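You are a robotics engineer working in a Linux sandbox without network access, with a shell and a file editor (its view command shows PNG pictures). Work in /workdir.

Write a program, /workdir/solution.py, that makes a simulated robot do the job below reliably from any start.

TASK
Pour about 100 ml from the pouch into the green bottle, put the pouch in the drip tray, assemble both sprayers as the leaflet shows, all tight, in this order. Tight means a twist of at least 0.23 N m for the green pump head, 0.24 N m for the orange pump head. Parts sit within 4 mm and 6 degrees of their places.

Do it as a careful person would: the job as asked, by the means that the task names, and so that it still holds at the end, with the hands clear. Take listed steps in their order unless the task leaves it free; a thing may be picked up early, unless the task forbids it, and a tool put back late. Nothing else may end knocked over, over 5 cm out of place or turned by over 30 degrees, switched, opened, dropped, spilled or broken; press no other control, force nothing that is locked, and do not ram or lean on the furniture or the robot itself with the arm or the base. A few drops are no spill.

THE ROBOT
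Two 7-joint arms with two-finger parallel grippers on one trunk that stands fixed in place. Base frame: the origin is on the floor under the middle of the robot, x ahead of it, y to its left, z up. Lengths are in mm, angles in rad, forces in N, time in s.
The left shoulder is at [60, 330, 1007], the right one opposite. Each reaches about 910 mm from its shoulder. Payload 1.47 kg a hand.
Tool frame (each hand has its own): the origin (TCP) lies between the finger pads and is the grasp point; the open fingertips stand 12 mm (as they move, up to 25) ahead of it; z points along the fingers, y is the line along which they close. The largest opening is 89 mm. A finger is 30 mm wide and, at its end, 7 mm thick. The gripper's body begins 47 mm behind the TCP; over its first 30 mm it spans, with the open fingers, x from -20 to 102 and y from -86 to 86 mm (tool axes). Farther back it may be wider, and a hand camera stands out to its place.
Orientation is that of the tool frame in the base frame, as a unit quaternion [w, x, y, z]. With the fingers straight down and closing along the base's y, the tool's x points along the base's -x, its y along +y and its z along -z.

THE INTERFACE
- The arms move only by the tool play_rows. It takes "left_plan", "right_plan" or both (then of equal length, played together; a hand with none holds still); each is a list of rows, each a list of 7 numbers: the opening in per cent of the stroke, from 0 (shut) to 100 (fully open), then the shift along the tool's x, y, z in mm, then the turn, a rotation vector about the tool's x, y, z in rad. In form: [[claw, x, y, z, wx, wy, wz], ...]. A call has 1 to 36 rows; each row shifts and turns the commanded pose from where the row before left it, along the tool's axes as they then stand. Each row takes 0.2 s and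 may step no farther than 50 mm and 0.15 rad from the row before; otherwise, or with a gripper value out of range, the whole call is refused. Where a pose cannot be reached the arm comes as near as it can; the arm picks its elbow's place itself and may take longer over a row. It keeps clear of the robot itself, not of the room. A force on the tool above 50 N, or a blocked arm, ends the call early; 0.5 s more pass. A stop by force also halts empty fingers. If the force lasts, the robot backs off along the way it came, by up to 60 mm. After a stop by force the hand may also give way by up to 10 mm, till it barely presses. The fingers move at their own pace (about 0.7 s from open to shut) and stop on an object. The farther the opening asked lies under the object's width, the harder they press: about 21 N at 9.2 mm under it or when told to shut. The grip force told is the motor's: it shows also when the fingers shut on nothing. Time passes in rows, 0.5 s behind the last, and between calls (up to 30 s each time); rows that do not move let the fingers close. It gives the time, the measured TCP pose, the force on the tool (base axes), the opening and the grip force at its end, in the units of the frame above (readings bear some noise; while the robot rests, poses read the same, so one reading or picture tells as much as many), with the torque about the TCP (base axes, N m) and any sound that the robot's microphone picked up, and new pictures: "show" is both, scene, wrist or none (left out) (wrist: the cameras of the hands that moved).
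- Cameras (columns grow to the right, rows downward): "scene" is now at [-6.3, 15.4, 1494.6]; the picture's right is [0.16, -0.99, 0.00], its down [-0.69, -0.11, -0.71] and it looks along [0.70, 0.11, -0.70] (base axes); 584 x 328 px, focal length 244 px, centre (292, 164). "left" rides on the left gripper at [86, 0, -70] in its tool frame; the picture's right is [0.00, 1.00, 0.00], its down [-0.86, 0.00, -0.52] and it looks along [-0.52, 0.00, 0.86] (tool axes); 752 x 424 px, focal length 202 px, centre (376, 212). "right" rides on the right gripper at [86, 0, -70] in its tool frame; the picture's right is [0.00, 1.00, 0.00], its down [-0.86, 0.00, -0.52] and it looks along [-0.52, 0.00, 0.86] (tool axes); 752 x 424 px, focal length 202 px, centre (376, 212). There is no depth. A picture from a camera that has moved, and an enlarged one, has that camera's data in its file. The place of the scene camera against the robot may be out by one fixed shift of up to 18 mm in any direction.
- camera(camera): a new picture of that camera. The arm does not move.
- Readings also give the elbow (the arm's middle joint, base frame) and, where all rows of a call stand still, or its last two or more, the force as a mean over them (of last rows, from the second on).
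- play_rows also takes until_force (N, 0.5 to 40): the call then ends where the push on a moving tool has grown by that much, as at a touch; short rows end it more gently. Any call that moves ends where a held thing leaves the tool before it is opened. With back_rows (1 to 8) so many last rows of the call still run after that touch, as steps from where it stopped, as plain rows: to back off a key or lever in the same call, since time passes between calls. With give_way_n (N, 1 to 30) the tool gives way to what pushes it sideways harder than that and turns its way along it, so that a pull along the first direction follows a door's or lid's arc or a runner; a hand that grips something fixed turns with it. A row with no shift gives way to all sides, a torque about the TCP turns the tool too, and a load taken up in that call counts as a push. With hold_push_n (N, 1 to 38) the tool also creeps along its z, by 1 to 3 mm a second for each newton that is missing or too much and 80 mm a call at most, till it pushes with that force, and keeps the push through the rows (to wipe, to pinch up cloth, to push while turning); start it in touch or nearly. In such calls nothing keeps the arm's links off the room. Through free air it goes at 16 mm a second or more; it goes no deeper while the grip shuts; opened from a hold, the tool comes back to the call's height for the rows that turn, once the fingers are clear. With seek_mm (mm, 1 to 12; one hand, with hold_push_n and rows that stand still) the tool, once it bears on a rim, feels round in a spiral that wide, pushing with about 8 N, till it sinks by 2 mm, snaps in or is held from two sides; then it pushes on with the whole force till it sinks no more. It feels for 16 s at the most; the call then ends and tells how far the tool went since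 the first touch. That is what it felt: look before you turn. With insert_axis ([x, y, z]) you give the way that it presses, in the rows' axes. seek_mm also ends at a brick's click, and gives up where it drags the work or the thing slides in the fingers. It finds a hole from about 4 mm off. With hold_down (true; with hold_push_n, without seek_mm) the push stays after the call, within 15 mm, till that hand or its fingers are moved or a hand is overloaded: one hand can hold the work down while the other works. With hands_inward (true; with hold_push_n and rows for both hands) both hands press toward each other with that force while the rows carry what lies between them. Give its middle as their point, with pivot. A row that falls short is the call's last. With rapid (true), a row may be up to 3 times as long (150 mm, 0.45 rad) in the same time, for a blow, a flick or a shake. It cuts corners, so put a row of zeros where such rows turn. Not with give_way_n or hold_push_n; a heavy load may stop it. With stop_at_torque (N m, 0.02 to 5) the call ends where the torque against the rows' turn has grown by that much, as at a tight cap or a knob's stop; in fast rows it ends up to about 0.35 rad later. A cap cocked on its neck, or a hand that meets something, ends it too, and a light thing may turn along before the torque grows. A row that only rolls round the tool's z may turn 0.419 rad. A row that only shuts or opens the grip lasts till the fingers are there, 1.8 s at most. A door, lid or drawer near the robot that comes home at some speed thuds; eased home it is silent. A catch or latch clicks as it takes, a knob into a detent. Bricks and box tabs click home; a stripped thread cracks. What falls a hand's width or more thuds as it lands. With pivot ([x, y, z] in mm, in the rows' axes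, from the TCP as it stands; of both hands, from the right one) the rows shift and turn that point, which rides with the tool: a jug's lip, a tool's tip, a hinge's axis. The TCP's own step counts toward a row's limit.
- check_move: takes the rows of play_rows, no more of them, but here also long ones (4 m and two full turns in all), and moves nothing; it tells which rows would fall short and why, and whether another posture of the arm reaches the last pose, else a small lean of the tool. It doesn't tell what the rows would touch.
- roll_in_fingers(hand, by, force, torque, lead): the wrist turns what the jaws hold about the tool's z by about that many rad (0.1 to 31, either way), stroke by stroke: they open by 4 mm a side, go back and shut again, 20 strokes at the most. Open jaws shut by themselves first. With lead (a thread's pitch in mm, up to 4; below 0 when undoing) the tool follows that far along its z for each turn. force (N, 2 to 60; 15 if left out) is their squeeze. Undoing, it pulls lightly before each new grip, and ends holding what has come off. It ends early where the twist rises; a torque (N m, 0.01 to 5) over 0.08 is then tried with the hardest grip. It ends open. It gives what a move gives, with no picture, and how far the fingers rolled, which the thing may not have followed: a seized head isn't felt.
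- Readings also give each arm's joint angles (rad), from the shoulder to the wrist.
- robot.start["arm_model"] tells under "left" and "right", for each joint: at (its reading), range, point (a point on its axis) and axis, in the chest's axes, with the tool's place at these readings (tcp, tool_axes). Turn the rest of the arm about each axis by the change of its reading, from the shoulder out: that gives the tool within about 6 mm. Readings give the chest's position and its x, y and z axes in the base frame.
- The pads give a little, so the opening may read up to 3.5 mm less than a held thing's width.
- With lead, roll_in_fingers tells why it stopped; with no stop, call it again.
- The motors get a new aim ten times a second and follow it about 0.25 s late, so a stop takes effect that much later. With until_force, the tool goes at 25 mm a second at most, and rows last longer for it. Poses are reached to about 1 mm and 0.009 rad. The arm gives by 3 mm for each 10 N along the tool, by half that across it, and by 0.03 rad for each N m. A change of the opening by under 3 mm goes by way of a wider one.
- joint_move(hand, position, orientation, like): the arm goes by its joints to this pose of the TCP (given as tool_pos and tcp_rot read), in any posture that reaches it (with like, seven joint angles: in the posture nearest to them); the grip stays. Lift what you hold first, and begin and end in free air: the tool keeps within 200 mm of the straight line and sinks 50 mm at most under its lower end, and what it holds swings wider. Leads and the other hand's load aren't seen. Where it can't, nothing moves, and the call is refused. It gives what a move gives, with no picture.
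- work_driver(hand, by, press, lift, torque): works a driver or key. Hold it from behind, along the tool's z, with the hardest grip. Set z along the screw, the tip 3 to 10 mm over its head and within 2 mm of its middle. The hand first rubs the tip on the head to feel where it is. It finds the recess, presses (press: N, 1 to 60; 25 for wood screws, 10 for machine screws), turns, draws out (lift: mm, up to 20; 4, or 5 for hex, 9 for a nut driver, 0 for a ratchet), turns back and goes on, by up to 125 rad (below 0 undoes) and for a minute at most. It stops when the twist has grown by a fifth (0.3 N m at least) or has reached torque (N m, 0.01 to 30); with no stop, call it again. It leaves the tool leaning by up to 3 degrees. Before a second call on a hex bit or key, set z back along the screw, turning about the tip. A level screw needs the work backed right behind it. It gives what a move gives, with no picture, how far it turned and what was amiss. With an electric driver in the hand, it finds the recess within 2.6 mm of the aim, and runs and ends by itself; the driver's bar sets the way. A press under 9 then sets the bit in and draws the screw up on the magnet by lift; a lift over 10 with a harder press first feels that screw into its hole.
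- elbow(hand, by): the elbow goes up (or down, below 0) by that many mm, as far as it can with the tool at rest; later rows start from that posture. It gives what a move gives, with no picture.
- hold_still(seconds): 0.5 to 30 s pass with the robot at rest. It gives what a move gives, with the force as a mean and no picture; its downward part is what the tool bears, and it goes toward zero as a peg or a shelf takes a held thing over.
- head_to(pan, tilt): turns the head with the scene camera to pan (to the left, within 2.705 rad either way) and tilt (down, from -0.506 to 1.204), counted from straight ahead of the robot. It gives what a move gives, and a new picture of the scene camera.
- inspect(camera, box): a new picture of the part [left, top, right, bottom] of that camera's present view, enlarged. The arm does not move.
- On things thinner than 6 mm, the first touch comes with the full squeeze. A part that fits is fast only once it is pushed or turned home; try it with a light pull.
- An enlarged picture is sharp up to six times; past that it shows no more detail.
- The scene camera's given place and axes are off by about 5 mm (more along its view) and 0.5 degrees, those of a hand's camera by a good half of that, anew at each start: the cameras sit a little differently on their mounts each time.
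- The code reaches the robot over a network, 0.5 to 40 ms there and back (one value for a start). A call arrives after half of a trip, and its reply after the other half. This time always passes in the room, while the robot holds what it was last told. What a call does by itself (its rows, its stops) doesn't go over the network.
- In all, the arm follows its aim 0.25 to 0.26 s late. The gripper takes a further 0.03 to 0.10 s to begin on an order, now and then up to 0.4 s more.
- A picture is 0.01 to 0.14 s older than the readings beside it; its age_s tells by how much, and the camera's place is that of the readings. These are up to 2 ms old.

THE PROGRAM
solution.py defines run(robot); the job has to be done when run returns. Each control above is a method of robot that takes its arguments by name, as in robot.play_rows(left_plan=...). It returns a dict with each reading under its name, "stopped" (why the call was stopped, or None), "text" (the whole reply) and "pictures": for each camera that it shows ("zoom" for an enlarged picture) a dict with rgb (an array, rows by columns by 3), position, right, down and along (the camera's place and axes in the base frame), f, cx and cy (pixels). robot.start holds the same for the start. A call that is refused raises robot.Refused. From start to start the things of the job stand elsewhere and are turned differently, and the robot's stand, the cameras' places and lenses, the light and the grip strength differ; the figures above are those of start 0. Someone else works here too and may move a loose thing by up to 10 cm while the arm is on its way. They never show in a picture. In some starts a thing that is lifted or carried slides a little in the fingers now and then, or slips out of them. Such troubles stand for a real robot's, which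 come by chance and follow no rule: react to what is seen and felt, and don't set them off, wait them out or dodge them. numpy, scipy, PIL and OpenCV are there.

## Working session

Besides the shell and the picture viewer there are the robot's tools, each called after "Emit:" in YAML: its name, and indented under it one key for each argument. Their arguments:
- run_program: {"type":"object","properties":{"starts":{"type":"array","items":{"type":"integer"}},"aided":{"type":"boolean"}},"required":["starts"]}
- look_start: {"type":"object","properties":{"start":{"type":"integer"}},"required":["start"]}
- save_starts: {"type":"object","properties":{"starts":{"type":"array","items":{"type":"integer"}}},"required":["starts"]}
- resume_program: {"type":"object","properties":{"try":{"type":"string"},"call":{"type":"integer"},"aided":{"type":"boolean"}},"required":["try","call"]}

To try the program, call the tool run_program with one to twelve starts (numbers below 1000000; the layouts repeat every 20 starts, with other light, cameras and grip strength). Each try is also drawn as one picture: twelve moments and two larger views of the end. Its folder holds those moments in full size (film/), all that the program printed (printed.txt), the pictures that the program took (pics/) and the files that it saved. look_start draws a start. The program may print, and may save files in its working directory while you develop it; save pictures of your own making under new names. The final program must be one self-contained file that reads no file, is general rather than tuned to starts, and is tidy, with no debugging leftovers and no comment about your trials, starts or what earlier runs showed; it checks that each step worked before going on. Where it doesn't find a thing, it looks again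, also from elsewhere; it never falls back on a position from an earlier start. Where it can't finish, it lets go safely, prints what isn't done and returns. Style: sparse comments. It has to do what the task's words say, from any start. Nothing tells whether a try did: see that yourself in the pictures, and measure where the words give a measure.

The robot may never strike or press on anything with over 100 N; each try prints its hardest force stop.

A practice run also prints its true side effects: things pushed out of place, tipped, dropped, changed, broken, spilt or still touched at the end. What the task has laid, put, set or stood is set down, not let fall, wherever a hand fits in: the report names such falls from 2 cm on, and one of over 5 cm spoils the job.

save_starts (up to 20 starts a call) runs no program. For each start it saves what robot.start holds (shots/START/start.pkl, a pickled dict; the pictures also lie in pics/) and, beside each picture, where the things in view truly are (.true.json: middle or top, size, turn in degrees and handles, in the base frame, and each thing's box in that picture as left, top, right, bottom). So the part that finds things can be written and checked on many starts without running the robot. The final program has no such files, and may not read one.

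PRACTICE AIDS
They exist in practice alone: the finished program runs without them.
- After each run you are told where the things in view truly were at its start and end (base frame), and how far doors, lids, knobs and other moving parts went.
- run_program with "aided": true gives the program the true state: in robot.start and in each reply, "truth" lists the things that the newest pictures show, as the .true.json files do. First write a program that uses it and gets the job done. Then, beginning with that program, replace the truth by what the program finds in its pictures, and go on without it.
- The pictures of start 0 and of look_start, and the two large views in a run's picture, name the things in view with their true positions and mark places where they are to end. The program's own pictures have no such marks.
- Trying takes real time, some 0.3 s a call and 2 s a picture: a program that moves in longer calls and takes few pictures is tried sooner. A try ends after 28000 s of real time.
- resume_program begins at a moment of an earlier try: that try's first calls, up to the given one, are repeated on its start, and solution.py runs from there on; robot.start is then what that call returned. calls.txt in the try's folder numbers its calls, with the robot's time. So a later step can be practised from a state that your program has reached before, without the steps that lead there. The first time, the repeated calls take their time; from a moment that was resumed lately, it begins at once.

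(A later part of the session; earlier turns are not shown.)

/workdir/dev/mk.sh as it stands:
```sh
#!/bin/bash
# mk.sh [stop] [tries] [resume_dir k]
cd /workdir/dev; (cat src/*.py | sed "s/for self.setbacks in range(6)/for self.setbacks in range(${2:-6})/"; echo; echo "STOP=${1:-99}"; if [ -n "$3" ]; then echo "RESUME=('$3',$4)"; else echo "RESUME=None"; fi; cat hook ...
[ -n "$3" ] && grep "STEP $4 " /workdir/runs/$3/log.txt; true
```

```bash
cd /workdir; cat dev/src/30_views.py dev/src/35_fit.py; cat dev/hook.py
```

```text
# ---------------------------------------------------------------- pictures

COMPASS = heading(rad(np.arange(0, 360, 15)))[:, :2]
HUES = {  # from log red/green, log green/blue and log brightness, all against the mat
    "green": lambda a, b, light: (a < -0.3) & (b > 0.13),
    "orange": lambda a, b, light: (a + 0.3 * b > 0.66) & (b > 0.35),
    "purple": lambda a, b, light: b - 0.15 * np.abs(a) < -0.15,
    "white": lambda a, b, light: (np.abs(a - 0.06) < 0.09) & (np.abs(b - 0.05) < 0.1) & (light > 0.3),
    "wood": lambda a, b, light: (a > 0.12) & (b > 0.2),
}


def blocked(eye, points, solids):
    """Whether one of the solids, taken as a box, lies between the eye and each point."""
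    if not solids:
        return np.zeros(np.broadcast_shapes(eye.shape, points.shape)[:-1], bool)
    into = inv(np.array([solid.T for solid in solids]))
    half = np.array([solid.half + solid.radius * (X + Y) for solid in solids])
    a, b = (np.tensordot(p, into[:, :3, :3], (-1, -1)) + at(into) for p in (eye, points))
    step = 1 / (b - a + 1e-9)
    first, last = (-a * step - half * np.abs(step)).max(-1), (-a * step + half * np.abs(step)).min(-1)
    return (np.maximum(first, 0) < np.minimum(last, 1)).any(-1)


class View:
    """A picture from a hand's camera, with the solids that may hide things in it."""

    def __init__(self, picture, hand, screens):
        self.rgb = np.ascontiguousarray(picture["rgb"], np.uint8)
        self.given = pose(picture["position"], axes(np.array(picture["along"]), np.array(picture["right"])))
        self.f, self.centre = picture["f"], np.array([picture["cx"], picture["cy"]]) - 0.5
        self.size = np.array(self.rgb.shape[1::-1])
        self.hand, self.screens = hand, screens
        self.found = {}

    @property
    def T(self):
        return self.given @ self.hand.mount

    def project(self, points):
        T = self.T
        d = (points - at(T)) @ T[:3, :3]
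        return self.centre + self.f * d[..., :2] / np.maximum(d[..., 2:], 1)

    def rays(self, pixels):
        d = (pixels - self.centre) / self.f
        return unit(np.concatenate([d, np.ones_like(d[..., :1])], -1)) @ self.T[:3, :3].T

    def frames(self, pixels):
        return ((pixels > 2) & (pixels < self.size - 3)).all(-1)

    def sample(self, image, points):
        """Values of an image like this one at points in space, nan where it doesn't show them."""
        pixels = self.project(points)
        u, v = np.moveaxis(np.clip(pixels.round(), 0, self.size - 1).astype(int), -1, 0)
        values = image[v, u].astype(float)
        values[~self.frames(pixels)] = np.nan
        return values

    def mask(self, hue):
        smooth = cv2.GaussianBlur(self.rgb.astype(np.float32), (0, 0), 0.9)
        r, g, b = cv2.split(np.log((smooth + 4) / (self.hand.grey + 4).astype(np.float32)))
        return HUES[hue](r - g, g - b, g).astype(np.uint8)

    def blobs(self, hue):
        """For each blob of this colour, how far it reaches in each direction of the compass."""
        if hue not in self.found:
            contours = cv2.findContours(self.mask(hue), cv2.RETR_LIST, cv2.CHAIN_APPROX_SIMPLE)[0]
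            self.found[hue] = np.reshape([(c[:, 0] @ COMPASS.T).max(0) + 1 for c in contours
                                          if cv2.contourArea(c, True) < -8], (-1, len(COMPASS)))
        return self.found[hue]


def mismatch(a, b, pixels):
    """By how many pixels the rays through matched points of two views miss each other."""
    u, v, base = a.rays(pixels[:, :2]), b.rays(pixels[:, 2:]), at(b.T) - at(a.T)
    return np.cross(u, v) @ base / np.hypot(norm(np.cross(base, v)) / a.f, norm(np.cross(base, u)) / b.f)


def calibrate(views, hands):
    """Find how each camera sits on its mount, from details that several pictures share."""
    sift, matcher = cv2.SIFT_create(900, contrastThreshold=0.02), cv2.BFMatcher()
    details = [(view, *sift.detectAndCompute(cv2.cvtColor(view.rgb, cv2.COLOR_RGB2GRAY), None))
               for view in views]
    pairs = []
    for (a, spots_a, keys_a), (b, spots_b, keys_b) in itertools.combinations(details, 2):
        if min(len(spots_a), len(spots_b)) > 5 and norm(at(a.T) - at(b.T)) > 80:
            same = np.reshape([spots_a[m.queryIdx].pt + spots_b[m.trainIdx].pt
                               for m, n in matcher.knnMatch(keys_a, keys_b, 2)
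                               if m.distance < 0.7 * n.distance], (-1, 4)) - 0.25
            sound = np.abs(mismatch(a, b, same)) < 0.025 * min(a.f, b.f)
            if sound.sum() > max(8, len(same) / 2):
                pairs.append((a, b, same[sound]))

    def misses(offsets):
        for hand, offset in zip(hands, offsets.reshape(-1, 6)):
            hand.mount = pose(offset[:3], rot(offset[3:] / 500))
        return np.concatenate([offsets / 15] + [mismatch(*pair) for pair in pairs])

    offsets = np.zeros(6 * len(hands))
    for pixels in (3, 0.6):
        offsets = optimize.least_squares(misses, offsets, loss="cauchy", f_scale=pixels, xtol=1e-3).x
    misses(offsets)


# ---------------------------------------------------------------- fitting shapes to pictures

def contacts(thing, poses, view, slack, screens):
    """Compare the outline of the thing, at each of the poses, with the blobs inside it.

    For each patch and compass direction this gives the outermost point, the direction in space,
    how many mm the blobs reach beyond that point, and how uncertain that is (inf if hidden).
    """
    T, rows, out = view.T, np.arange(len(poses))[:, None], []
    for hue, points in thing.patches:
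        P = apply(poses, points)
        pixels = view.project(P)
        reach = pixels @ COMPASS.T
        scale = np.abs((P.mean(1, keepdims=True) - at(T)) @ T[:3, 2]) / view.f
        blobs = view.blobs(hue)
        inside = (blobs < (reach.max(1) + (slack + 2 * thing.shape.rough) / scale + 1)[:, None]).all(-1)
        seen = np.where(inside[..., None], blobs, -1e4).max(1, initial=-1e4)
        shown = view.frames(pixels)
        if thing.kind == "bottle":  # only the near side of the label shows its colour
            outward = unit(points * (X + Y)) @ np.swapaxes(poses[:, :3, :3], 1, 2)
            facing = dot(outward, unit(at(T) - P))
            shown &= (facing > -0.14) & (facing.max(1, keepdims=True) > 0.45)
        outer = reach.argmax(1)
        P, shown = P[rows, outer], shown[rows, outer]
        if screens is not None:
            shown &= ~blocked(at(T), P, screens + view.screens)
        across = COMPASS @ T[:3, :2].T
        sight = unit(P - at(T))
        across = unit(across - T[:3, 2] * (dot(sight, across) / (sight @ T[:3, 2]))[..., None])
        blur = thing.shape.rough + scale * (1 + view.f / 1500)
        out.append((P, across, (seen - reach.max(1)) * scale, np.where(shown, blur, np.inf)))
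    return out


def align(thing, poses, views, slacks, screens=None, stiffness=np.eye(6) * 1e-3):
    """Refine each of the poses. Also gives the share of the outline that fits, and how much was seen.

    The stiffness weighs shifts (mm) and turns (rad) away from the given poses.
    """
    centre = thing.outline.mean(0)
    moved = np.zeros((len(poses), 6, 1))
    for slack in slacks:
        found = [c for view in views for c in contacts(thing, poses, view, slack, screens)]
        P, across, miss, blur = (np.concatenate(column, 1) for column in zip(*found))
        middle = apply(poses, centre)
        J = np.concatenate([across, np.cross(P - middle[:, None], across)], -1)
        weight = 1 / (1 + (miss / (blur + slack / 6)) ** 2) ** 2 / blur ** 2
        weighted = np.swapaxes(J * weight[..., None], 1, 2)
        step = np.linalg.solve(weighted @ J + stiffness + np.diag([0.01] * 3 + [10] * 3),
                               weighted @ miss[..., None] - stiffness @ moved)
        moved += step
        poses = pose(step[:, :3, 0]) @ about(middle, step[:, 3:, 0]) @ poses
    shown = np.isfinite(blur)
    fitting = shown / (1 + ((miss - (J @ step)[..., 0]) / blur) ** 2)
    return poses, fitting.sum(1) / (shown.sum(1) + 4), shown.sum(1) / len(COMPASS) / len(thing.patches)


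RESTING = np.diag([0, 0, 1e5, 1e9, 1e9, 0])


def recognise(thing, spot, views, screens, ground):
    """The best pose of the thing with its first patch near this spot, how well it fits,
    and by how much it beats the best pose that is turned quite differently."""
    views = [view for view in views if view.frames(view.project(spot))] or views
    shape = thing.shape
    poses = thing.resting(shape.stances, spot, ground)
    slacks = max(shape.span[1] / 5, 20) * np.array([1, 0.8, 0.6, 0.4, 0.25])
    poses, quality, _ = align(thing, poses, views, slacks, stiffness=RESTING)
    level, resting, _ = align(thing, poses[np.argsort(-quality)[:5]], views, (6, 3, 3), screens, RESTING)
    loose, tilted, _ = align(thing, level, views, (*slacks[1:], 3, 3), screens)
    poses, quality = np.vstack([level, loose]), np.append(resting, tilted - 0.09)
    best = quality.argmax()
    alike = dot(*np.swapaxes(np.broadcast_arrays(poses, poses[best]), -1, -2))[:, shape.telling].min(1) > 0.8
    T = poses[best]
    if len(shape.spins) > 1 and abs(T[2, 2]) < 0.7:
        T = neck_first(T, views) if thing.kind == "bottle" else T
        T = pose(at(T), axes(T[:3, 2], Z))
    return T, quality[best], quality[best] - quality[~alike].max(initial=0)


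def is_gone(thing, view, screens):
    """Whether the view plainly shows the thing's place without it."""
    hue, points = thing.patches[0]
    points, eye = apply(thing.T, points), at(view.T)
    pixels, sight = view.project(points), eye - thing.middle()
    if not view.frames(pixels).all() or norm(sight) > 400 or thing.kind == "bottle" and unit(sight)[2] > 0.75:
        return False
    if blocked(eye, points, [s.moved(np.eye(4), 4) for s in screens + view.screens]).any():
        return False
    inside = cv2.fillConvexPoly(np.zeros(view.size[::-1], np.uint8), cv2.convexHull(pixels.astype(np.int32)), 1)
    return view.mask(hue)[inside > 0].mean() < 0.05


def neck_first(T, views):
    """The label doesn't tell which way a bottle lies, but its foot is broad and bright."""
    flipped = T @ about(77 * Z, np.pi * T[2, :3])
    side = unit(np.cross(T[:3, 2], Z))

    def blue(T):
        points = apply(T, np.outer(range(6, 18, 2), Z))[:, None] + np.outer([-22, -20, 20, 22], side)
        return np.array([view.sample(view.rgb[..., 2], points) for view in views])

    return T if np.nansum(blue(T) - blue(flipped)) > 0 else flipped


CELL = 3
FLOOR_PLAN = [475, -750, 0] + CELL * np.moveaxis(np.mgrid[:160, :500, :1][..., 0], 0, -1)


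def votes(views, hue, height, screens=()):
    """For each cell of the floor plan at this height: 1 if all views show the colour, -1 if none."""
    grid = FLOOR_PLAN + height * Z
    seen = np.array([view.sample(view.mask(hue), grid) for view in views])
    for view, values in zip(views, seen):
        shown = np.isfinite(values)
        values[shown] += np.where(blocked(at(view.T), grid[shown], screens), np.nan, 0)
    return 2 * np.nansum(seen, 0) / (np.isfinite(seen).sum(0) + 0.01) - 1


def rectangle(score, size, yaws, height):
    """The pose at which a rectangle covers the highest mean score of the floor plan, and that mean."""
    fits = []
    for yaw in yaws:
        spin = cv2.getRotationMatrix2D((250, 80), -yaw, 1) + [[0, 0, 20], [0, 0, 190]]
        means = cv2.boxFilter(cv2.warpAffine(score.astype(np.float32), spin, (540, 540), borderValue=-1),
                              -1, (size[1] // CELL | 1, size[0] // CELL | 1))
        _, top, _, where = cv2.minMaxLoc(cv2.GaussianBlur(means, (0, 0), 1.5))
        fits.append((top, yaw, *cv2.invertAffineTransform(spin) @ [*where, 1]))
    top, yaw, column, row = max(fits)
    return upright(FLOOR_PLAN[0, 0] + [CELL * row, CELL * column, height], rad(yaw)), top


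def find_mat(views):
    bare = ndimage.binary_fill_holes(votes(views, "wood", MAT) < 0)
    return rectangle(2.0 * bare - 1, (340, 880), np.arange(-12, 12.1, 0.4), TABLE)


def find_tray(views, screens):
    white = np.clip(2 * votes(views, "white", MAT + 9, screens) + 0.6, -1, 1)
    return rectangle(white, (180, 95), np.arange(0, 180, 2.0), MAT)


def spots(thing, views):
    """Places at which several views show a blob like the thing's first patch."""
    half, (narrow, wide) = len(COMPASS) // 2, thing.shape.span
    places = [np.zeros((0, 3))]
    for view in views:
        blobs = view.blobs(thing.patches[0][0])
        rays, eye = view.rays(blobs @ COMPASS / half), at(view.T)
        for height in thing.shape.heights:
            way = (TABLE + height - eye[2]) / rays[:, 2]
            span = (blobs[:, :half] + blobs[:, half:]).max(1) * way * (rays @ view.T[:3, 2]) / view.f
            places.append((eye + way[:, None] * rays)[(span > narrow) & (span < wide)])
    places = np.vstack(places)
    places = places[(np.abs(places[:, :2] - [700, 0]) < [250, 800]).all(1)]
    while len(places) > 1:
        close = norm(places[:, None] - places) < 6 + narrow / 3
        group = close[close.sum(1).argmax()]
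        if group.sum() < 2:
            break
        yield np.median(places[group], 0)
        places = places[~group]


import pickle, builtins, sys, time, traceback, json
_log=open('log.txt','w')
def log(*a): builtins.print(*a,file=_log,flush=True)
def print(*a):
    log('##',*a,'cpu %.0f'%time.process_time())
    if str(a[0]).startswith('Setback'): log('##  ',[f'{f.name}:{f.lineno}' for f in traceback.extract_tb(sys.exc_info()[2]) if f.name!='w'])
    if not str(a[0]).startswith('Done'): builtins.print(str(a[0])[:100])
np.set_printoptions(precision=2, suppress=True, linewidth=200)
_N={'bottle':'bottle','head':'pump head','trigger':'trigger lever','nozzle':'nozzle','hood':'sprayer hood'}
_M={'bottle':[0,0,75],'head':[1,0,26],'trigger':[0,0,7],'nozzle':[0,0,8.4],'hood':[0,0,12.2],'holder':[0,0,19],'pouch':[0,0,125.4],'tube':[0,0,78],'tray':[0,0,4]}
class Proxy:
    def __init__(s,r): s.r=r; s.start=r.start; s.Refused=r.Refused; s.n=0; s.truth={}
    def __getattr__(s,name):
        def f(**k):
            s.n+=1; assert s.n<4000
            try: r=getattr(s.r,name)(**k)
            except s.Refused as e: log(f'#{s.n} REFUSED',name,str(e)[:200]); raise
            new={}
            for t in r.get('truth') or []: new.setdefault(t['name'],[]).append(dict(t,n=s.n))
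            s.truth.update(new)
            fr=sys._getframe(1); who=[]
            while fr and len(who)<3:
                if fr.f_code.co_name not in('call','play','go','wait','w'): who.append(fr.f_code.co_name)
                fr=fr.f_back
            who='<'.join(who)
            if 'left_tool_pos' in r:
                ex=[l for l in r['text'].split('\n') if 'reach' in l or not l.startswith(('t:', 'left_', 'right_', 'chest', 'head pan','left joints allow','right joints allow'))]
                hs=['left'] if 'left_plan' in k else ['right'] if 'right_plan' in k else [k['hand']] if 'hand' in k else ['left','right']
                log(f"#{s.n} t={r['t']:.0f} {who}",*[f"{h[0].upper()} {r[h+'_tool_pos']} F{r.get(h+'_mean force',r[h+'_force'])} Tz{r[h+'_torque'][2]} w{r[h+'_width']}".replace(', ',' ') for h in hs],' | '.join(ex))
            else: log(f'#{s.n} pic {k["camera"]} {who}')
            return r
        return f
def _err(job,t):
    c=job.robot.truth.get({'holder':'bottle holder','pouch':'pouch','tray':'spray drip','tube':'dip tube'}.get(t.kind) or f'{t.colour} {_N.get(t.kind)}')
    if t.T is None or t.kind not in _M: return ''
    m=apply(t.T,_M[t.kind])
    if not c: return f'{t} at {m.round(1)} yaw {np.degrees(bearing(t.T[:3,0])):.0f} lean {np.degrees(lean(t.T)):.0f}'
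    c=min(c,key=lambda c:norm(m-c.get('centre',c.get('top'))))
    dy=0 if len(t.shape.spins)>1 else np.degrees(wrap(bearing(t.T[:3,0])-rad(c['yaw'])))
    if t.kind=='tray': dy=(dy+90)%180-90
    e=np.r_[m-c.get('centre',c.get('top')),dy,np.degrees(lean(t.T))-c.get('tilt',0)].round(1)
    return f"{t} err {e} tilt {c.get('tilt')} age {job.robot.n-c['n']}"
def _wrap(cls,name,after):
    f=getattr(cls,name)
    def w(self,*a,**k):
        r=f(self,*a,**k); after(self,*a); return r
    setattr(cls,name,w)
_wrap(Cell,'survey',lambda s:[log('== survey',_err(s,t)) for t in s.loose()+[s.tray]])
_wrap(Cell,'first_sight',lambda s,v:[log('== mount',at(h.mount),rotvec(h.mount[:3,:3])*1000,h.grey) for h in s.hands])
_wrap(Cell,'study',lambda s,t:log('== study',_err(s,t)))
_wrap(Cell,'restudy',lambda s,h,t:log('== restudy',_err(s,t)))
_wrap(Cell,'confirm',lambda s,h,t:log('== confirm',_err(s,t)))
_wrap(Cell,'examine',lambda s,h,*o:log('== examine',*[_err(s,t) for t in(h.load,*o)],'in hand',at(h.hold@h.grip.T).round(1),np.degrees(rotvec((h.hold@h.grip.T)[:3,:3])).round(1)))
_align,_recognise=align,recognise
def align(t,poses,views,*a,**k):
    r=_align(t,poses,views,*a,**k)
    if sys._getframe(1).f_code.co_name in('refine','confirm'): log('   fit',t,len(views),'q',r[1],'seen',r[2],'moved',(apply(r[0][0],_M[t.kind])-apply(poses[0],_M[t.kind])).round(1),np.degrees(twist(poses[0],r[0][0])).round(1))
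    return r
def recognise(t,*a):
    r=_recognise(t,*a); log('   rec',t,at(r[0]).round(),'lean %.0f q %.2f lead %.2f'%(np.degrees(lean(r[0])),*r[1:])); return r
_photo=Cell.photo; _shots=open('shots.pk','wb')
def w(s,hand,*a,**k):
    v=_photo(s,hand,*a,**k); v.n=s.robot.n
    pickle.dump(dict(n=v.n,hand=hand.name,given=v.given,f=v.f,centre=v.centre,mount=hand.mount,grey=hand.grey,screens=[(x.T,x.half,x.radius) for x in v.screens],T={str(t):t.T for t in s.things},pieces={str(t):[str(p) for p in t.pieces[1:]] for t in s.things}),_shots); _shots.flush()
    return v
Cell.photo=w
_known={**{k:globals()[k] for k in('Job','Hand','Thing','Solid','View')},**{'S'+k:v for k,v in SHAPES.items()},**{f'G{k}{i}':g for k,v in {**GRIPS,'b':BODY_GRIPS,'h':HEAD_GRIPS}.items() for i,g in enumerate(v)}}
_ids={id(v):k for k,v in _known.items()}
class _P(pickle.Pickler):
    def persistent_id(s,o): return 'none' if isinstance(o,(Proxy,View)) else _ids.get(id(o))
class _U(pickle.Unpickler):
    def persistent_load(s,k): return _known.get(k)
_attempt=Job.attempt
def w(s,step,*a):
    k=w.k; w.k+=1
    if RESUME and k<RESUME[1] or k>=STOP: return True
    if RESUME and k==RESUME[1]:
        r=s.robot; n,d=_U(open(f'/workdir/runs/{RESUME[0]}/state{k}.pk','rb')).load(); s.__dict__.update(d); s.robot=r; r.n=n
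        for h in s.hands: h.cell=s
    s.wait(); _P(open(f'state{k}.pk','wb')).dump((s.robot.n,s.__dict__)); log('## STEP',k,step.__name__,*a,'at call',s.robot.n)
    try: return _attempt(s,step,*a)
    except Exception: log('## CRASH',traceback.format_exc()); raise
w.k=0; Job.attempt=w
_run=run
def run(robot):
    p=Proxy(robot)
    if RESUME: p.start=pickle.load(open('/workdir/shots/0/start.pkl','rb'))
    _run(p)
```

```bash
cd /workdir; cat dev/mock.py dev/mocks.sh; cat /tmp/d.py; cat last.sh lg.sh
```

```text
import pickle,glob,time,sys,traceback,inspect as _i
sys.path.insert(0,'/workdir/dev')
from tr import truth
src=''.join(open(f).read() for f in sorted(glob.glob('/workdir/dev/src/*.py')))
open('/tmp/src_all.py','w').write(src)
exec(compile(src,'/tmp/src_all.py','exec'))
np.set_printoptions(precision=1,suppress=True,linewidth=200)
NAMES={'bottle':'bottle','head':'pump head','trigger':'trigger lever','nozzle':'nozzle','hood':'sprayer hood'}
MID={'bottle':[0,0,75],'head':[1,0,26],'trigger':[0,0,7],'nozzle':[0,0,8.4],'hood':[0,0,12.2],'holder':[0,0,19],'pouch':[0,0,125.4],'tube':[0,0,78],'tray':[0,0,4]}
VERB='-v' in sys.argv
class Robot:
    class Refused(Exception): pass
    def __init__(s,n):
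        s.start=pickle.load(open(f'/workdir/shots/{n%20}/start.pkl','rb')); s.n=n; s.calls=0; s.t=0; s.pics=0
        s.link={k:Linkage(s.start['arm_model'][k],s.start['chest position']) for k in('left','right')}
        s.q={k:np.array(s.start[k+'_joint angles'])*s.link[k].signs for k in s.link}; s.w={k:88.9 for k in s.link}; s.T={k:s.link[k].tool(s.q[k]) for k in s.link}
        s.start.update(s.reply())
    def reply(s):
        r=dict(text='',stopped=None); s.calls+=1
        for k in s.link:
            T=s.link[k].tool(s.q[k])
            r.update({k+'_tool_pos':at(T),k+'_tcp_rot':np.roll(Rotation.from_matrix(T[:3,:3]).as_quat(),1),k+'_joint angles':s.q[k]*s.link[k].signs,k+'_width':s.w[k],k+'_torque':np.zeros(3),k+'_force':np.zeros(3)})
        return r
    def hold_still(s,seconds): s.t+=seconds; return s.reply()
    def joint_move(s,hand,position,orientation,like):
        s.q[hand]=np.array(like)*s.link[hand].signs; s.T[hand]=s.link[hand].tool(s.q[hand]); s.t+=3; return s.reply()
    def play_rows(s,left_plan=None,right_plan=None,**o):
        k='left' if left_plan else 'right'; rows=np.array(left_plan or right_plan); P=[s.T[k]]
        assert norm(rows[:,1:4]).max()<=50 and norm(rows[:,4:]).max()<=.15
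        for r in rows: P.append(P[-1]@pose(r[1:4],rot(r[4:])))
        J,ok=s.link[k].track(s.q[k][None],np.array(P)[None]); s.q[k]=J[0,-1]; s.T[k]=P[-1]; s.t+=.5+.2*len(rows)
        s.uns=getattr(s,'uns',0)+(not ok[0])
        if not ok[0] and (VERB or _i.stack()[4].function!='sweep'): print('   UNSOUND',k,[f.function for f in _i.stack()[3:7]],J[0,-1].round(2).tolist())
        h=s.job.hands[k=='right']; s.w[k]=max(rows[-1,0]*.889,h.grip.width if h.grip else 0)
        return s.reply()
def survey(self):
    self.robot.job=self; self.park()
    if self.mat.T is not None: return
    self.tour(0); self.unseen=[]
    n=self.robot.n; d=truth(n%20); R=np.random.default_rng(n)
    tubes=[t for k,t in d.items() if k.startswith('dip tube')]
    if len(tubes)<2: tubes=[dict(centre=[710,y,848],yaw=-90) for y in(-244,-296)]
    for c,t in zip(COLOURS,tubes): self.parts['tube',c].T=pose(np.array(t['centre'])-78*Z)
    a,b=(at(self.parts['tube',c].T) for c in COLOURS); self.stand.T=upright([*((a+b)/2)[:2],MAT],bearing(b-a)); self.mat.T=pose([690,self.stand.T[1,3]+300,TABLE])
    t=d.get('spray drip',dict(top=[800,300],yaw=-90)); self.tray.T=upright([*t['top'][:2],MAT],rad(t['yaw']))
    todo=[]
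    for th in self.things:
        if th.T is not None: continue
        t=d.get({'holder':'bottle holder','pouch':'pouch'}.get(th.kind) or th.colour+' '+NAMES[th.kind])
        if t is None or (n>=20 and th.kind not in('holder','pouch') and R.random()<.3): todo.append((th,t)); continue
        tl=t.get('tilt',0); tl=tl if tl>60 else 0; O=upright(0*Z,rad(t['yaw']))@turn(rad(tl)*X)
        th.T=th.resting(O,np.array(t['centre']),MAT); th.T[:2,3]=(t['centre']-apply(O,MID[th.kind]))[:2]
    for th,t in todo:
        while 1:
            p=np.array([R.uniform(530,800),R.uniform(-400,400),760]) if t is None else np.r_[t['centre'][:2]+R.uniform(-70,70,2),760]
            if p[0]>490 and min(s.distance(p) for s in self.screens()+self.tray.solids())>38: break
        th.T=th.resting(upright(0*Z,R.uniform(0,7)),p,MAT)
Cell.survey=survey
def photo(self,hand,points=None,box=None): self.wait(); self.robot.pics+=1
Cell.photo=photo
def recognise(thing,*a):
    T=thing.T
    if len(thing.shape.spins)>1 and abs(T[2,2])<.7: T=pose(at(T),axes(T[:3,2],Z))
    return T,1,1
def align(thing,poses,*a,**k): return poses,[1],[1]
def is_gone(*a): return False
def feel(self,shift,force,step=3):
    who=sys._getframe(1).f_code.co_name; cut={'clasp':0,'set_down':12,'insert':5}[who]
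    self.play(shifted(self.aim,shift-unit(shift)*cut),step=step); self.cell.sounds='snap'*(who=='insert' and self.load.kind in('trigger','hood','nozzle'))
    if who=='set_down': self.cell.robot.moved.append(f'{self.load}>{at(self.load.T)[:2].round().astype(int)}')
    if VERB: print('   ',who,self.name,self.load or sys._getframe(1).f_locals['thing'],at(self.T),'tilt',np.degrees(np.arccos(-self.T[2,2])).round(),self.grip.width)
    return cut>0
Hand.feel=feel
Job.twist_felt=lambda s,h:.6
Job.weigh=lambda s,h,t:170 if s.parts['bottle','green'].wet else 270
def blueness(v,b): blueness.n+=1; return (np.arange(51)<2*(blueness.n-28))*1.
_p=print
def print(*a):
    if VERB or not str(a[0]).startswith(('Done','Poured')): _p(*[str(x)[:130 if VERB else 70] for x in a])
    if VERB and str(a[0]).startswith('Setback'): _p([f'{f.name}:{f.lineno}' for f in traceback.extract_tb(sys.exc_info()[2])])
_tr=Job.trickle
def trickle(s,*a): s.full_weight=0; _tr(s,*a); s.full_weight=270
Job.trickle=trickle
if __name__=='__main__':
  for n in [int(a) for a in sys.argv[1:] if a.isdigit()]:
    t0=time.process_time(); r=Robot(n); r.moved=[]; blueness.n=0; run(r); _p(f'== {n}: calls {r.calls} t {r.t:.0f} pics {r.pics} uns {r.uns} cpu {time.process_time()-t0:.0f}',*r.moved,flush=True)
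def upto(n,k=1):
    "run until the k-th setback; give the frames' locals"
    global print
    class Stop(BaseException): pass
    out={}; cnt=[0]
    def print(*a):
        if str(a[0]).startswith('Setback'):
            cnt[0]+=1; _p(a[0],[f'{f.name}:{f.lineno}' for f in traceback.extract_tb(sys.exc_info()[2])])
            if cnt[0]==k:
                for f,_ in traceback.walk_tb(sys.exc_info()[2]): out[f.f_code.co_name]=type('L',(),dict(f.f_locals))
                raise Stop
    r=Robot(n); r.moved=[]; blueness.n=0
    try: run(r)
    except Stop: pass
    print=_p
    return r.job,out
#!/bin/bash
cd /workdir/dev; export OMP_NUM_THREADS=1 OPENBLAS_NUM_THREADS=1
echo "$@" | tr ' ' '\n' | timeout 570 xargs -P2 -I{} sh -c 'python3 mock.py {} > /tmp/mock{}.txt 2>&1'; for n in "$@"; do uniq -c /tmp/mock$n.txt | cut -c6-; rm -f /tmp/mock$n.txt; done
import sys; sys.path.insert(0,'/workdir/dev')
from mock import *
from builtins import print
for n in map(int,sys.argv[1:]):
    j,F=upto(n)
    if 'take' in F:
        t=F['take']; print(t.now,t.later,at(t.thing.T),at(j.holder.T),[b.min() for b in t.use.bias.values()],at(t.use.ways[0]),t.use.ways[0,0,:3,2])
    else:
        t=F['hold_on']; print(t.costs,t.thing.T,[(h.T,h.q) for h in j.hands if h.load])
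ls -d /workdir/runs/* | tail -1
#!/bin/bash
cat ${1:-$(/workdir/last.sh)}/log.txt | sed 's/ oF.*oT\[[^]]*\]//; s/ T\[[^]]*\]//' | cut -c1-250 | grep -v ' pic '
```

```bash
cd /workdir; dev/mk.sh 3 2; wc -l solution.py
```

```text
2016 solution.py
```

Emit:
run_program:
  starts: [11]
  aided: true

```text
start 11: the program crashed; ended at 1 s after 1 calls; force stops 0; side effects: none; picture: runs/044_start11/film.png
truly, at the start (base frame, mm): pouch middle [625.0, 321.0, 874.0], turned 176.0 degrees; green bottle middle [570.0, 152.0, 824.0], turned 50.0 degrees; spray drip top [800.0, 200.0, 753.0], turned -90.0 degrees; bottle holder middle [731.0, -52.0, 768.0], turned -90.0 degrees; dip tube middle [710.0, -344.0, 848.0], turned -90.0 degrees; orange bottle middle [590.0, -438.0, 824.0], turned 146.0 degrees; dip tube middle [710.0, -396.0, 848.0], turned -90.0 degrees; green pump head middle [543.0, 73.0, 775.0], turned -11.0 degrees; green trigger lever middle [616.0, -21.0, 756.0], turned -103.0 degrees; green nozzle middle [673.0, 257.0, 757.0], turned -79.0 degrees; green sprayer hood middle [690.0, 405.0, 752.0], turned 3.0 degrees; orange pump head middle [545.0, -239.0, 775.0], turned 63.0 degrees; orange trigger lever middle [630.0, -118.0, 756.0], turned 29.0 degrees; orange sprayer hood middle [509.0, -318.0, 758.0], turned -142.0 degrees
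truly, at the end (base frame, mm): pouch middle [625.0, 321.0, 874.0], turned 176.0 degrees; green bottle middle [570.0, 152.0, 824.0], turned 50.0 degrees; spray drip top [800.0, 200.0, 753.0], turned -90.0 degrees; bottle holder middle [731.0, -52.0, 768.0], turned -90.0 degrees; dip tube middle [710.0, -344.0, 848.0], turned -90.0 degrees; orange bottle middle [590.0, -438.0, 824.0], turned 146.0 degrees; dip tube middle [710.0, -396.0, 848.0], turned -90.0 degrees; green pump head middle [543.0, 73.0, 775.0], turned -11.0 degrees; green trigger lever middle [616.0, -21.0, 756.0], turned -103.0 degrees; green nozzle middle [673.0, 257.0, 757.0], turned -79.0 degrees; green sprayer hood middle [690.0, 405.0, 752.0], turned 3.0 degrees; orange pump head middle [545.0, -239.0, 775.0], turned 63.0 degrees; orange trigger lever middle [630.0, -118.0, 756.0], turned 29.0 degrees; orange sprayer hood middle [509.0, -318.0, 758.0], turned -142.0 degrees
Traceback (most recent call last):
  File "solution.py", line 2016, in run
    _run(p)
    ~~~~^^^
  File "solution.py", line 1917, in run
    while steps and job.attempt(*steps[0][1:]):
                    ~~~~~~~~~~~^^^^^^^^^^^^^^^
  File "solution.py", line 2008, in w
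    s.wait(); _P(open(f'state{k}.pk','wb')).dump((s.robot.n,s.__dict__)); log('## STEP',k,step.__name__,*a,'at call',s.robot.n)
              ~~~~~~~~~~~~~~~~~~~~~~~~~~~~~~~~~~^^^^^^^^^^^^^^^^^^^^^^^^
_pickle.PicklingError: Can't pickle <class '<run_path>.Linkage'>: import of module '<run_path>' failed
```

```bash
cd /workdir; sed -i "s/('Job','Hand','Thing','Solid','View')/('Job','Hand','Thing','Solid','View','Linkage')/" dev/hook.py; dev/mk.sh 3 2
```

```text
(no output)
```

Emit:
run_program:
  starts: [11]
  aided: true

```text
start 11: the program ran to its end; ended at 1211 s after 748 calls; force stops 0; side effects: none; picture: runs/045_start11/film.png
truly, at the start (base frame, mm): pouch middle [625.0, 321.0, 874.0], turned 176.0 degrees; green bottle middle [570.0, 152.0, 824.0], turned 50.0 degrees; spray drip top [800.0, 200.0, 753.0], turned -90.0 degrees; bottle holder middle [731.0, -52.0, 768.0], turned -90.0 degrees; dip tube middle [710.0, -344.0, 848.0], turned -90.0 degrees; orange bottle middle [590.0, -438.0, 824.0], turned 146.0 degrees; dip tube middle [710.0, -396.0, 848.0], turned -90.0 degrees; green pump head middle [543.0, 73.0, 775.0], turned -11.0 degrees; green trigger lever middle [616.0, -21.0, 756.0], turned -103.0 degrees; green nozzle middle [673.0, 257.0, 757.0], turned -79.0 degrees; green sprayer hood middle [690.0, 405.0, 752.0], turned 3.0 degrees; orange pump head middle [545.0, -239.0, 775.0], turned 63.0 degrees; orange trigger lever middle [630.0, -118.0, 756.0], turned 29.0 degrees; orange sprayer hood middle [509.0, -318.0, 758.0], turned -142.0 degrees
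truly, at the end (base frame, mm): pouch middle [634.0, 50.0, 874.0], turned -150.0 degrees; green bottle middle [570.0, 152.0, 824.0], turned 50.0 degrees; spray drip top [800.0, 200.0, 753.0], turned -90.0 degrees; bottle holder middle [731.0, -52.0, 768.0], turned -90.0 degrees; dip tube middle [710.0, -344.0, 848.0], turned -90.0 degrees; orange bottle middle [590.0, -438.0, 824.0], turned 146.0 degrees; dip tube middle [710.0, -396.0, 848.0], turned -90.0 degrees; green pump head middle [543.0, 73.0, 775.0], turned -11.0 degrees; green trigger lever middle [616.0, -21.0, 756.0], turned -103.0 degrees; green nozzle middle [673.0, 257.0, 757.0], turned -79.0 degrees; green sprayer hood middle [690.0, 405.0, 752.0], turned 3.0 degrees; orange pump head middle [545.0, -239.0, 775.0], turned 63.0 degrees; orange trigger lever middle [630.0, -118.0, 756.0], turned 29.0 degrees; orange nozzle middle [779.0, -437.0, 757.0], turned 175.0 degrees; orange sprayer hood middle [509.0, -318.0, 758.0], turned -142.0 degrees
Setback: no hand can bring the pouch to its place.
Setback: no hand can bring the pouch to its place.
Not done: pour into the green bottle, put the pouch in the drip tray, set out the holder, fit the gr
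```

```bash
cd /workdir; d=$(./last.sh); grep -v '^#[0-9]' $d/log.txt | cut -c1-200 | head -120
```

```text
## STEP 0 pour at call 1
== mount [-2.33 -0.48  1.67] [-1.17  2.9  -1.32] [80. 88. 86.]
== mount [2.23 1.85 1.29] [-2.9   1.51 -7.07] [88. 94. 90.]
   rec pouch [625. 320. 749.] lean 0 q 0.61 lead 0.24
   rec holder [678. -73. 749.] lean 0 q 0.35 lead 0.32
   rec holder [731. -52. 749.] lean 0 q 0.78 lead 0.23
   rec holder [622. 362. 740.] lean 0 q 0.05 lead 0.01
   rec holder [590. 217. 749.] lean 0 q 0.04 lead 0.00
   rec green tube [ 710. -396.  770.] lean 0 q 0.87 lead 0.87
   rec green tube [ 710. -344.  770.] lean 0 q 0.79 lead 0.79
   rec green tube [ 597. -439.  770.] lean 0 q 0.08 lead 0.08
   rec green tube [433. 470. 790.] lean 28 q 0.08 lead 0.08
   rec green tube [524. 464. 761.] lean 0 q 0.05 lead 0.05
   rec orange tube [ 710. -344.  770.] lean 0 q 0.79 lead 0.79
   rec orange tube [ 597. -439.  770.] lean 0 q 0.08 lead 0.08
   rec orange tube [433. 470. 790.] lean 28 q 0.08 lead 0.08
   rec orange tube [524. 464. 761.] lean 0 q 0.05 lead 0.05
   rec orange tube [592. 194. 770.] lean 0 q 0.02 lead 0.02
   rec green bottle [623. -99. 746.] lean 80 q 0.13 lead 0.01
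   rec green bottle [570. 152. 749.] lean 0 q 0.64 lead 0.57
   rec green bottle [511. -28. 775.] lean 90 q 0.11 lead 0.01
   rec green bottle [614. 401. 755.] lean 91 q 0.14 lead 0.01
   rec green bottle [570. 152. 749.] lean 0 q 0.64 lead 0.56
   rec orange bottle [ 618. -187.  761.] lean 94 q 0.12 lead 0.02
   rec orange bottle [ 495. -390.  767.] lean 101 q 0.25 lead 0.05
   rec orange bottle [ 493. -151.  775.] lean 90 q 0.10 lead 0.01
   rec orange bottle [633. -88. 749.] lean 0 q 0.10 lead 0.03
   rec orange bottle [ 578. -117.  775.] lean 90 q 0.07 lead 0.00
   rec green head [542.  73. 749.] lean 0 q 0.60 lead 0.27
   rec green head [ 935. -258.  740.] lean 0 q 0.05 lead 0.00
   rec green head [ 906. -247.  769.] lean 94 q 0.07 lead 0.02
   rec green head [697. 408. 767.] lean 111 q 0.05 lead 0.00
   rec green head [623. -33. 776.] lean 111 q 0.03 lead 0.00
   rec orange head [ 545. -240.  749.] lean 0 q 0.58 lead 0.29
   rec orange head [ 622. -124.  749.] lean 0 q 0.06 lead 0.00
   rec orange head [ 915. -319.  762.] lean 90 q 0.08 lead 0.04
   rec orange head [ 524. -315.  776.] lean 111 q 0.03 lead 0.00
   rec green hood [626. -24. 760.] lean 98 q 0.56 lead 0.06
   rec green hood [690. 405. 740.] lean 0 q 0.78 lead 0.11
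   rec green hood [690. 405. 740.] lean 0 q 0.78 lead 0.11
   rec green hood [565. 182. 760.] lean 90 q 0.00 lead 0.00
   rec orange hood [ 637. -124.  761.] lean 90 q 0.41 lead 0.01
   rec orange hood [ 513. -319.  747.] lean 18 q 0.64 lead 0.10
   rec green trigger [617. -21. 749.] lean 0 q 0.86 lead 0.08
   rec green trigger [552. 188. 758.] lean 90 q 0.00 lead 0.00
   rec orange trigger [ 631. -118.  749.] lean 0 q 0.62 lead 0.01
   rec green nozzle [672. 256. 766.] lean 180 q 0.87 lead 0.03
   rec orange nozzle [ 780. -436.  749.] lean 0 q 0.75 lead 0.02
   rec orange nozzle [924.   6. 762.] lean 39 q 0.23 lead 0.02
   rec pouch [625. 321. 749.] lean 0 q 0.59 lead 0.19
   rec pouch [625. 320. 747.] lean 1 q 0.57 lead 0.13
   rec pouch [625. 321. 749.] lean 0 q 0.59 lead 0.19
   rec holder [679. -72. 749.] lean 0 q 0.34 lead 0.31
   rec holder [731. -52. 749.] lean 0 q 0.78 lead 0.25
   rec holder [633. 352. 740.] lean 0 q 0.06 lead 0.01
   rec holder [594. 224. 749.] lean 0 q 0.03 lead 0.01
   rec green tube [ 710. -396.  770.] lean 0 q 0.82 lead 0.82
   rec green tube [ 710. -344.  770.] lean 0 q 0.78 lead 0.78
   rec green tube [ 595. -434.  770.] lean 0 q 0.07 lead 0.07
   rec green tube [585. 155. 770.] lean 0 q 0.08 lead 0.08
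   rec green tube [587. 196. 770.] lean 0 q 0.02 lead 0.02
   rec orange tube [ 710. -344.  770.] lean 0 q 0.78 lead 0.78
   rec orange tube [ 595. -434.  770.] lean 0 q 0.07 lead 0.07
   rec orange tube [585. 155. 770.] lean 0 q 0.08 lead 0.08
   rec orange tube [587. 196. 770.] lean 0 q 0.02 lead 0.02
   rec orange tube [555. 174. 770.] lean 0 q 0.01 lead 0.01
   rec green bottle [ 622. -100.  749.] lean 83 q 0.15 lead 0.04
   rec green bottle [570. 152. 749.] lean 0 q 0.58 lead 0.54
   rec green bottle [556.  86. 712.] lean 21 q 0.22 lead 0.12
   rec green bottle [570. 152. 749.] lean 0 q 0.57 lead 0.51
   rec green bottle [630. 453. 723.] lean 68 q 0.42 lead 0.14
   rec orange bottle [ 619. -187.  772.] lean 103 q 0.13 lead 0.01
   rec orange bottle [ 487. -384.  724.] lean 70 q 0.28 lead 0.04
   rec orange bottle [ 583. -120.  775.] lean 97 q 0.11 lead 0.01
   rec orange bottle [ 495. -149.  775.] lean 90 q 0.07 lead 0.00
   rec orange bottle [ 712. -205.  747.] lean 81 q 0.09 lead 0.07
   rec green head [542.  73. 749.] lean 0 q 0.58 lead 0.28
   rec green head [ 898. -263.  773.] lean 100 q 0.11 lead 0.02
   rec green head [678. 270. 771.] lean 90 q 0.11 lead 0.01
   rec green head [699. 412. 762.] lean 90 q 0.05 lead 0.01
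   rec green head [ 922. -255.  762.] lean 90 q 0.05 lead 0.00
   rec orange head [ 545. -240.  749.] lean 0 q 0.59 lead 0.30
   rec orange head [ 917. -304.  762.] lean 90 q 0.08 lead 0.00
   rec orange head [ 622. -124.  749.] lean 0 q 0.06 lead 0.00
   rec orange head [ 928. -103.  762.] lean 90 q 0.04 lead 0.00
   rec orange head [946. -69. 767.] lean 111 q 0.05 lead 0.00
   rec green hood [626. -24. 760.] lean 101 q 0.53 lead 0.03
   rec green hood [690. 405. 740.] lean 0 q 0.74 lead 0.08
   rec green hood [568. 198. 760.] lean 90 q 0.00 lead 0.00
   rec green hood [690. 405. 740.] lean 0 q 0.74 lead 0.08
   rec orange hood [ 636. -124.  761.] lean 90 q 0.41 lead 0.01
   rec orange hood [ 513. -319.  747.] lean 18 q 0.66 lead 0.08
   rec orange hood [ 947. -109.  740.] lean 0 q 0.07 lead 0.02
   rec orange hood [ 586. -469.  760.] lean 90 q 0.03 lead 0.00
   rec orange hood [ 934. -319.  773.] lean 109 q 0.16 lead 0.03
   rec green trigger [617. -21. 749.] lean 0 q 0.85 lead 0.08
   rec green trigger [563. 185. 758.] lean 90 q 0.00 lead 0.00
   rec green trigger [543. 102. 759.] lean 90 q 0.03 lead 0.03
   rec orange trigger [ 631. -118.  749.] lean 0 q 0.61 lead 0.00
   rec orange trigger [936. -90. 777.] lean 94 q 0.27 lead 0.16
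   rec orange trigger [ 605. -475.  758.] lean 90 q 0.00 lead 0.00
   rec orange trigger [931. -75. 775.] lean 91 q 0.16 lead 0.04
   rec green nozzle [672. 256. 766.] lean 180 q 0.88 lead 0.03
   rec green nozzle [ 950. -159.  749.] lean 90 q 0.07 lead 0.00
   rec orange nozzle [ 780. -437.  749.] lean 0 q 0.78 lead 0.01
   rec orange nozzle [919.  10. 771.] lean 137 q 0.22 lead 0.04
   rec orange nozzle [ 897. -195.  757.] lean 180 q 0.19 lead 0.04
   rec pouch [625. 321. 749.] lean 0 q 0.60 lead 0.15
   rec pouch [625. 321. 749.] lean 0 q 0.60 lead 0.16
   rec pouch [625. 320. 747.] lean 1 q 0.58 lead 0.16
   rec holder [675. -77. 749.] lean 0 q 0.36 lead 0.33
   rec holder [731. -52. 749.] lean 0 q 0.80 lead 0.25
   rec holder [662. 337. 740.] lean 0 q 0.06 lead 0.01
   rec holder [592. 226. 749.] lean 0 q 0.02 lead 0.01
   rec holder [656. -64. 749.] lean 0 q 0.03 lead 0.01
   rec green tube [ 710. -396.  770.] lean 0 q 0.84 lead 0.84
   rec green tube [ 710. -344.  770.] lean 0 q 0.80 lead 0.80
   rec green tube [ 595. -434.  770.] lean 0 q 0.05 lead 0.05
   rec green tube [584. 154. 770.] lean 0 q 0.07 lead 0.07
   rec green tube [588. 196. 770.] lean 0 q 0.02 lead 0.02
```

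```bash
cd /workdir; d=$(./last.sh); grep -v '^#[0-9]' $d/log.txt | grep -v '   rec ' | cut -c1-200 | head -80; grep 'rec orange bottle' $d/log.txt | awk '$(NF-2)>0.3'; ls $d/pics | grep -c png; grep -c ' pic ' $d/log.txt; head -5 $d/calls.txt; ls -la --time-style=full-iso $d/pics | head -12
```

```text
## STEP 0 pour at call 1
== mount [-2.33 -0.48  1.67] [-1.17  2.9  -1.32] [80. 88. 86.]
== mount [2.23 1.85 1.29] [-2.9   1.51 -7.07] [88. 94. 90.]
== survey pouch err [-0.1 -0.6  0.4  0.6  0. ] tilt 0 age 0
== survey holder err [ 0.3 -0.   0.  -0.5  0. ] tilt 0 age 0
== survey green tube err [ 0.3 -0.3  0.   0.   0. ] tilt 0 age 0
== survey orange tube err [ 0.3 -0.3  0.   0.   0. ] tilt 0 age 0
== survey green bottle err [0.  0.2 0.  0.  0. ] tilt 0 age 0
== survey orange bottle err [ 1.1 -0.4  0.   0.   0. ] tilt 0 age 0
== survey green head err [ 0.3 -0.4  0.  -0.4  0. ] tilt 0 age 0
== survey orange head err [ 0.7  0.2  0.  -0.7  0. ] tilt 0 age 0
== survey green hood err [ 0.3 -0.4  0.2  0.4  0. ] tilt 0 age 0
== survey orange hood err [-0.  -1.2  0.1  1.3 -0.3] tilt 17 age 0
== survey green trigger err [ 0.6 -0.5  0.   0.2  0. ] tilt 0 age 0
== survey orange trigger err [ 0.6  0.3 -0.   1.8  0. ] tilt 0 age 0
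== survey green nozzle err [ -0.7  -0.8   0.6   0.  180. ] tilt 0 age 0
== survey orange nozzle err [0.9 0.5 0.4 0.  0. ] tilt 0 age 11
== survey tray err [2. 1. 0. 0. 0.] tilt None age 0
== study pouch err [-0.7 -1.1 -3.4  0.4  0.9] tilt 0 age 0
   fit pouch 1 q [0.4] seen [1.] moved [-0. -0. -0.] [-0.   0.1 -0. ]
   fit pouch 5 q [0.5] seen [3.75] moved [ 0.5 -0.5  0. ] [0.  0.  0.1]
== confirm pouch err [-0.2 -1.5 -3.4  0.5  0.9] tilt 0 age 0
   fit pouch 3 q [0.62] seen [1.42] moved [0.5 0.2 0.4] [ 0.2 -0.6  0.1]
== examine pouch err [ 0.2  1.2 -3.2  0.3 -0.1] tilt 1 age 0 in hand [1.5 0.1 0.4] [ 0.1 -0.6 -0.1]
== study pouch err [  -1.7    2.1    0.4 -178.5    0. ] tilt 0 age 0
   fit pouch 1 q [0.33] seen [1.] moved [ 0. -0. -0.] [ 0. -0. -0.]
   fit pouch 4 q [0.62] seen [2.5] moved [ 0.7 -0.3 -0. ] [ 0.  0. -1.]
== confirm pouch err [  -1.     1.8    0.4 -179.5    0. ] tilt 0 age 0
   fit pouch 3 q [0.59] seen [1.42] moved [-0.2 -0.3  0.2] [-0.1  0.7  0. ]
== examine pouch err [   0.3   -0.2    0.2 -180.     0.6] tilt 0 age 0 in hand [-0.2  0.5 -0.3] [ 0.3 -0.7 -0. ]
== study pouch err [ 0.1 -0.2  0.4  1.6  0. ] tilt 0 age 0
   fit pouch 1 q [0.04] seen [1.] moved [-0. -0. -0.] [0. 0. 0.]
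   fit pouch 1 q [0.61] seen [0.42] moved [ 0.1 -0.  -0. ] [-0.  -0.1 -0. ]
   fit pouch 5 q [0.77] seen [2.29] moved [ 0.7 -0.3 -0. ] [-0. -0. -1.]
== confirm pouch err [ 0.8 -0.5  0.4  0.5  0. ] tilt 0 age 0
   fit pouch 3 q [0.68] seen [1.42] moved [0.1 0.2 0.1] [ 0.2 -0.2  0. ]
== examine pouch err [-1.1 -0.1  0.2  0.1  0.5] tilt 0 age 0 in hand [-0.2 -0.1  0.2] [-0.1 -0.3 -0. ]
== study pouch err [  -1.5    2.1    0.4 -179.7    0. ] tilt 0 age 0
   fit pouch 1 q [0.33] seen [1.] moved [ 0. -0.  0.] [ 0.1 -0.  -0. ]
   fit pouch 4 q [0.62] seen [2.5] moved [ 0.6 -0.2 -0. ] [ 0.  0. -1.]
== confirm pouch err [ -0.9   1.9   0.4 179.3   0. ] tilt 0 age 0
   fit pouch 3 q [0.61] seen [1.42] moved [-0.2 -0.3  0.1] [-0.1  0.6 -0. ]
== examine pouch err [ -0.2  -0.7   0.6 180.    0.9] tilt 0 age 0 in hand [1.7 0.5 0.9] [ 0.2 -0.6  0. ]
## Setback: no hand can bring the pouch to its place. cpu 178
##   ['attempt:1895', 'pour:1627', 'take:1516']
== survey pouch err [-0.6  0.3  0.4  1.9  0. ] tilt 0 age 0
== survey holder err [ 0.3  0.1  0.  -0.4  0. ] tilt 0 age 0
== survey green tube err [ 0.3 -0.2  0.   0.   0. ] tilt 0 age 0
== survey orange tube err [ 0.2 -0.2  0.   0.   0. ] tilt 0 age 0
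== survey green bottle err [ 0.  -0.1  0.   0.   0. ] tilt 0 age 0
== survey orange bottle err [ 1.1 -0.6  0.   0.   0. ] tilt 0 age 0
== survey green head err [-0.  -0.3  0.  -1.1  0. ] tilt 0 age 0
== survey orange head err [ 0.8  0.4  0.  -0.6  0. ] tilt 0 age 0
== survey green hood err [ 0.4  0.4  0.2 -0.3  0. ] tilt 0 age 0
== survey orange hood err [-0.  -1.   0.2  1.3 -0.9] tilt 17 age 0
== survey green trigger err [ 1.  -0.3  0.  -0.1  0. ] tilt 0 age 0
== survey orange trigger err [0.7 0.4 0.  1.5 0. ] tilt 0 age 0
== survey green nozzle err [ 0.4  0.6  0.9  0.  90. ] tilt 0 age 0
== survey orange nozzle err [0.8 0.3 0.4 0.  0. ] tilt 0 age 6
== survey tray err [2. 1. 0. 0. 0.] tilt None age 0
== study pouch err [-0.5 -1.   0.4  2.1  0. ] tilt 0 age 0
   fit pouch 1 q [0.29] seen [1.] moved [ 0.  0. -0.] [ 0. -0.  0.]
   fit pouch 1 q [0.6] seen [0.42] moved [ 0.1  0.  -0. ] [-0.  -0.1 -0. ]
   fit pouch 5 q [0.76] seen [2.29] moved [ 0.9 -0.3 -0. ] [-0.   0.  -1.4]
== confirm pouch err [ 0.4 -1.3  0.4  0.7  0. ] tilt 0 age 0
   fit pouch 3 q [0.66] seen [1.42] moved [-0.2  0.   0.2] [-0.1  0.5 -0. ]
== examine pouch err [-1.   0.   0.7 -0.2 -0.6] tilt 1 age 0 in hand [ 2.   0.1 -0.7] [ 0.2 -0.4  0. ]
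== study pouch err [  -0.6    1.4    0.4 -179.     0. ] tilt 0 age 0
   fit pouch 1 q [0.41] seen [1.] moved [-0.  0. -0.] [ 0.  0. -0.]
   fit pouch 4 q [0.65] seen [2.5] moved [-0.   0.2 -0. ] [ 0.   0.  -0.1]
== confirm pouch err [  -0.6    1.6    0.4 -179.1    0. ] tilt 0 age 0
   fit pouch 3 q [0.7] seen [1.42] moved [-0.3  0.3 -0.1] [ 0.4  0.5 -0. ]
== examine pouch err [   0.1    0.     0.3 -179.    -0.5] tilt 1 age 0 in hand [-0.9 -0.5  0.2] [-0.6  0.3  0. ]
== study pouch err [ 0.1 -0.5  0.4  1.9  0. ] tilt 0 age 0
   fit pouch 1 q [0.35] seen [1.] moved [-0.1  0.  -0. ] [-0.1  0.1  0. ]
   fit pouch 6 q [0.66] seen [3.33] moved [-0.8  0.1 -0. ] [-0.  -0.   0.6]
== confirm pouch err [-0.7 -0.4  0.4  2.5  0. ] tilt 0 age 0
   fit pouch 3 q [0.7] seen [1.42] moved [-0.2  0.3 -0.2] [ 0.2  0.3 -0.1]
== examine pouch err [1.1 1.1 0.  1.9 0.4] tilt 0 age 0 in hand [ 0.  -0.1  1.1] [-0.3  0.1  0.1]
== study pouch err [ -1.    1.6   0.4 179.8   0. ] tilt 0 age 0
   rec orange bottle [ 591. -438.  749.] lean 0 q 0.58 lead 0.54
   rec orange bottle [ 591. -439.  749.] lean 0 q 0.58 lead 0.50
181
178
1 1.1 s hold_still
2 4.4 s joint_move
3 7.8 s joint_move
4 10.3 s joint_move
5 11.3 s hold_still
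total 71720
drwxr-xr-x 2 agent agent  16384 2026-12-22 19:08:00.931283121 +0000 .
drwxr-xr-x 4 agent agent   4096 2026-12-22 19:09:13.847348950 +0000 ..
-rw-r--r-- 1 agent agent    194 1970-01-01 00:00:00.000000000 +0000 000_left.json
-rw-r--r-- 1 agent agent 393663 1970-01-01 00:00:00.000000000 +0000 000_left.png
-rw-r--r-- 1 agent agent    194 1970-01-01 00:00:00.000000000 +0000 000_right.json
-rw-r--r-- 1 agent agent 378458 1970-01-01 00:00:00.000000000 +0000 000_right.png
-rw-r--r-- 1 agent agent    195 1970-01-01 00:00:00.000000000 +0000 000_scene.json
-rw-r--r-- 1 agent agent 237470 1970-01-01 00:00:00.000000000 +0000 000_scene.png
-rw-r--r-- 1 agent agent    200 1970-01-01 00:00:00.000000000 +0000 007_zoom.json
-rw-r--r-- 1 agent agent 376235 1970-01-01 00:00:00.000000000 +0000 007_zoom.png
-rw-r--r-- 1 agent agent    196 1970-01-01 00:00:00.000000000 +0000 011_zoom.json
```

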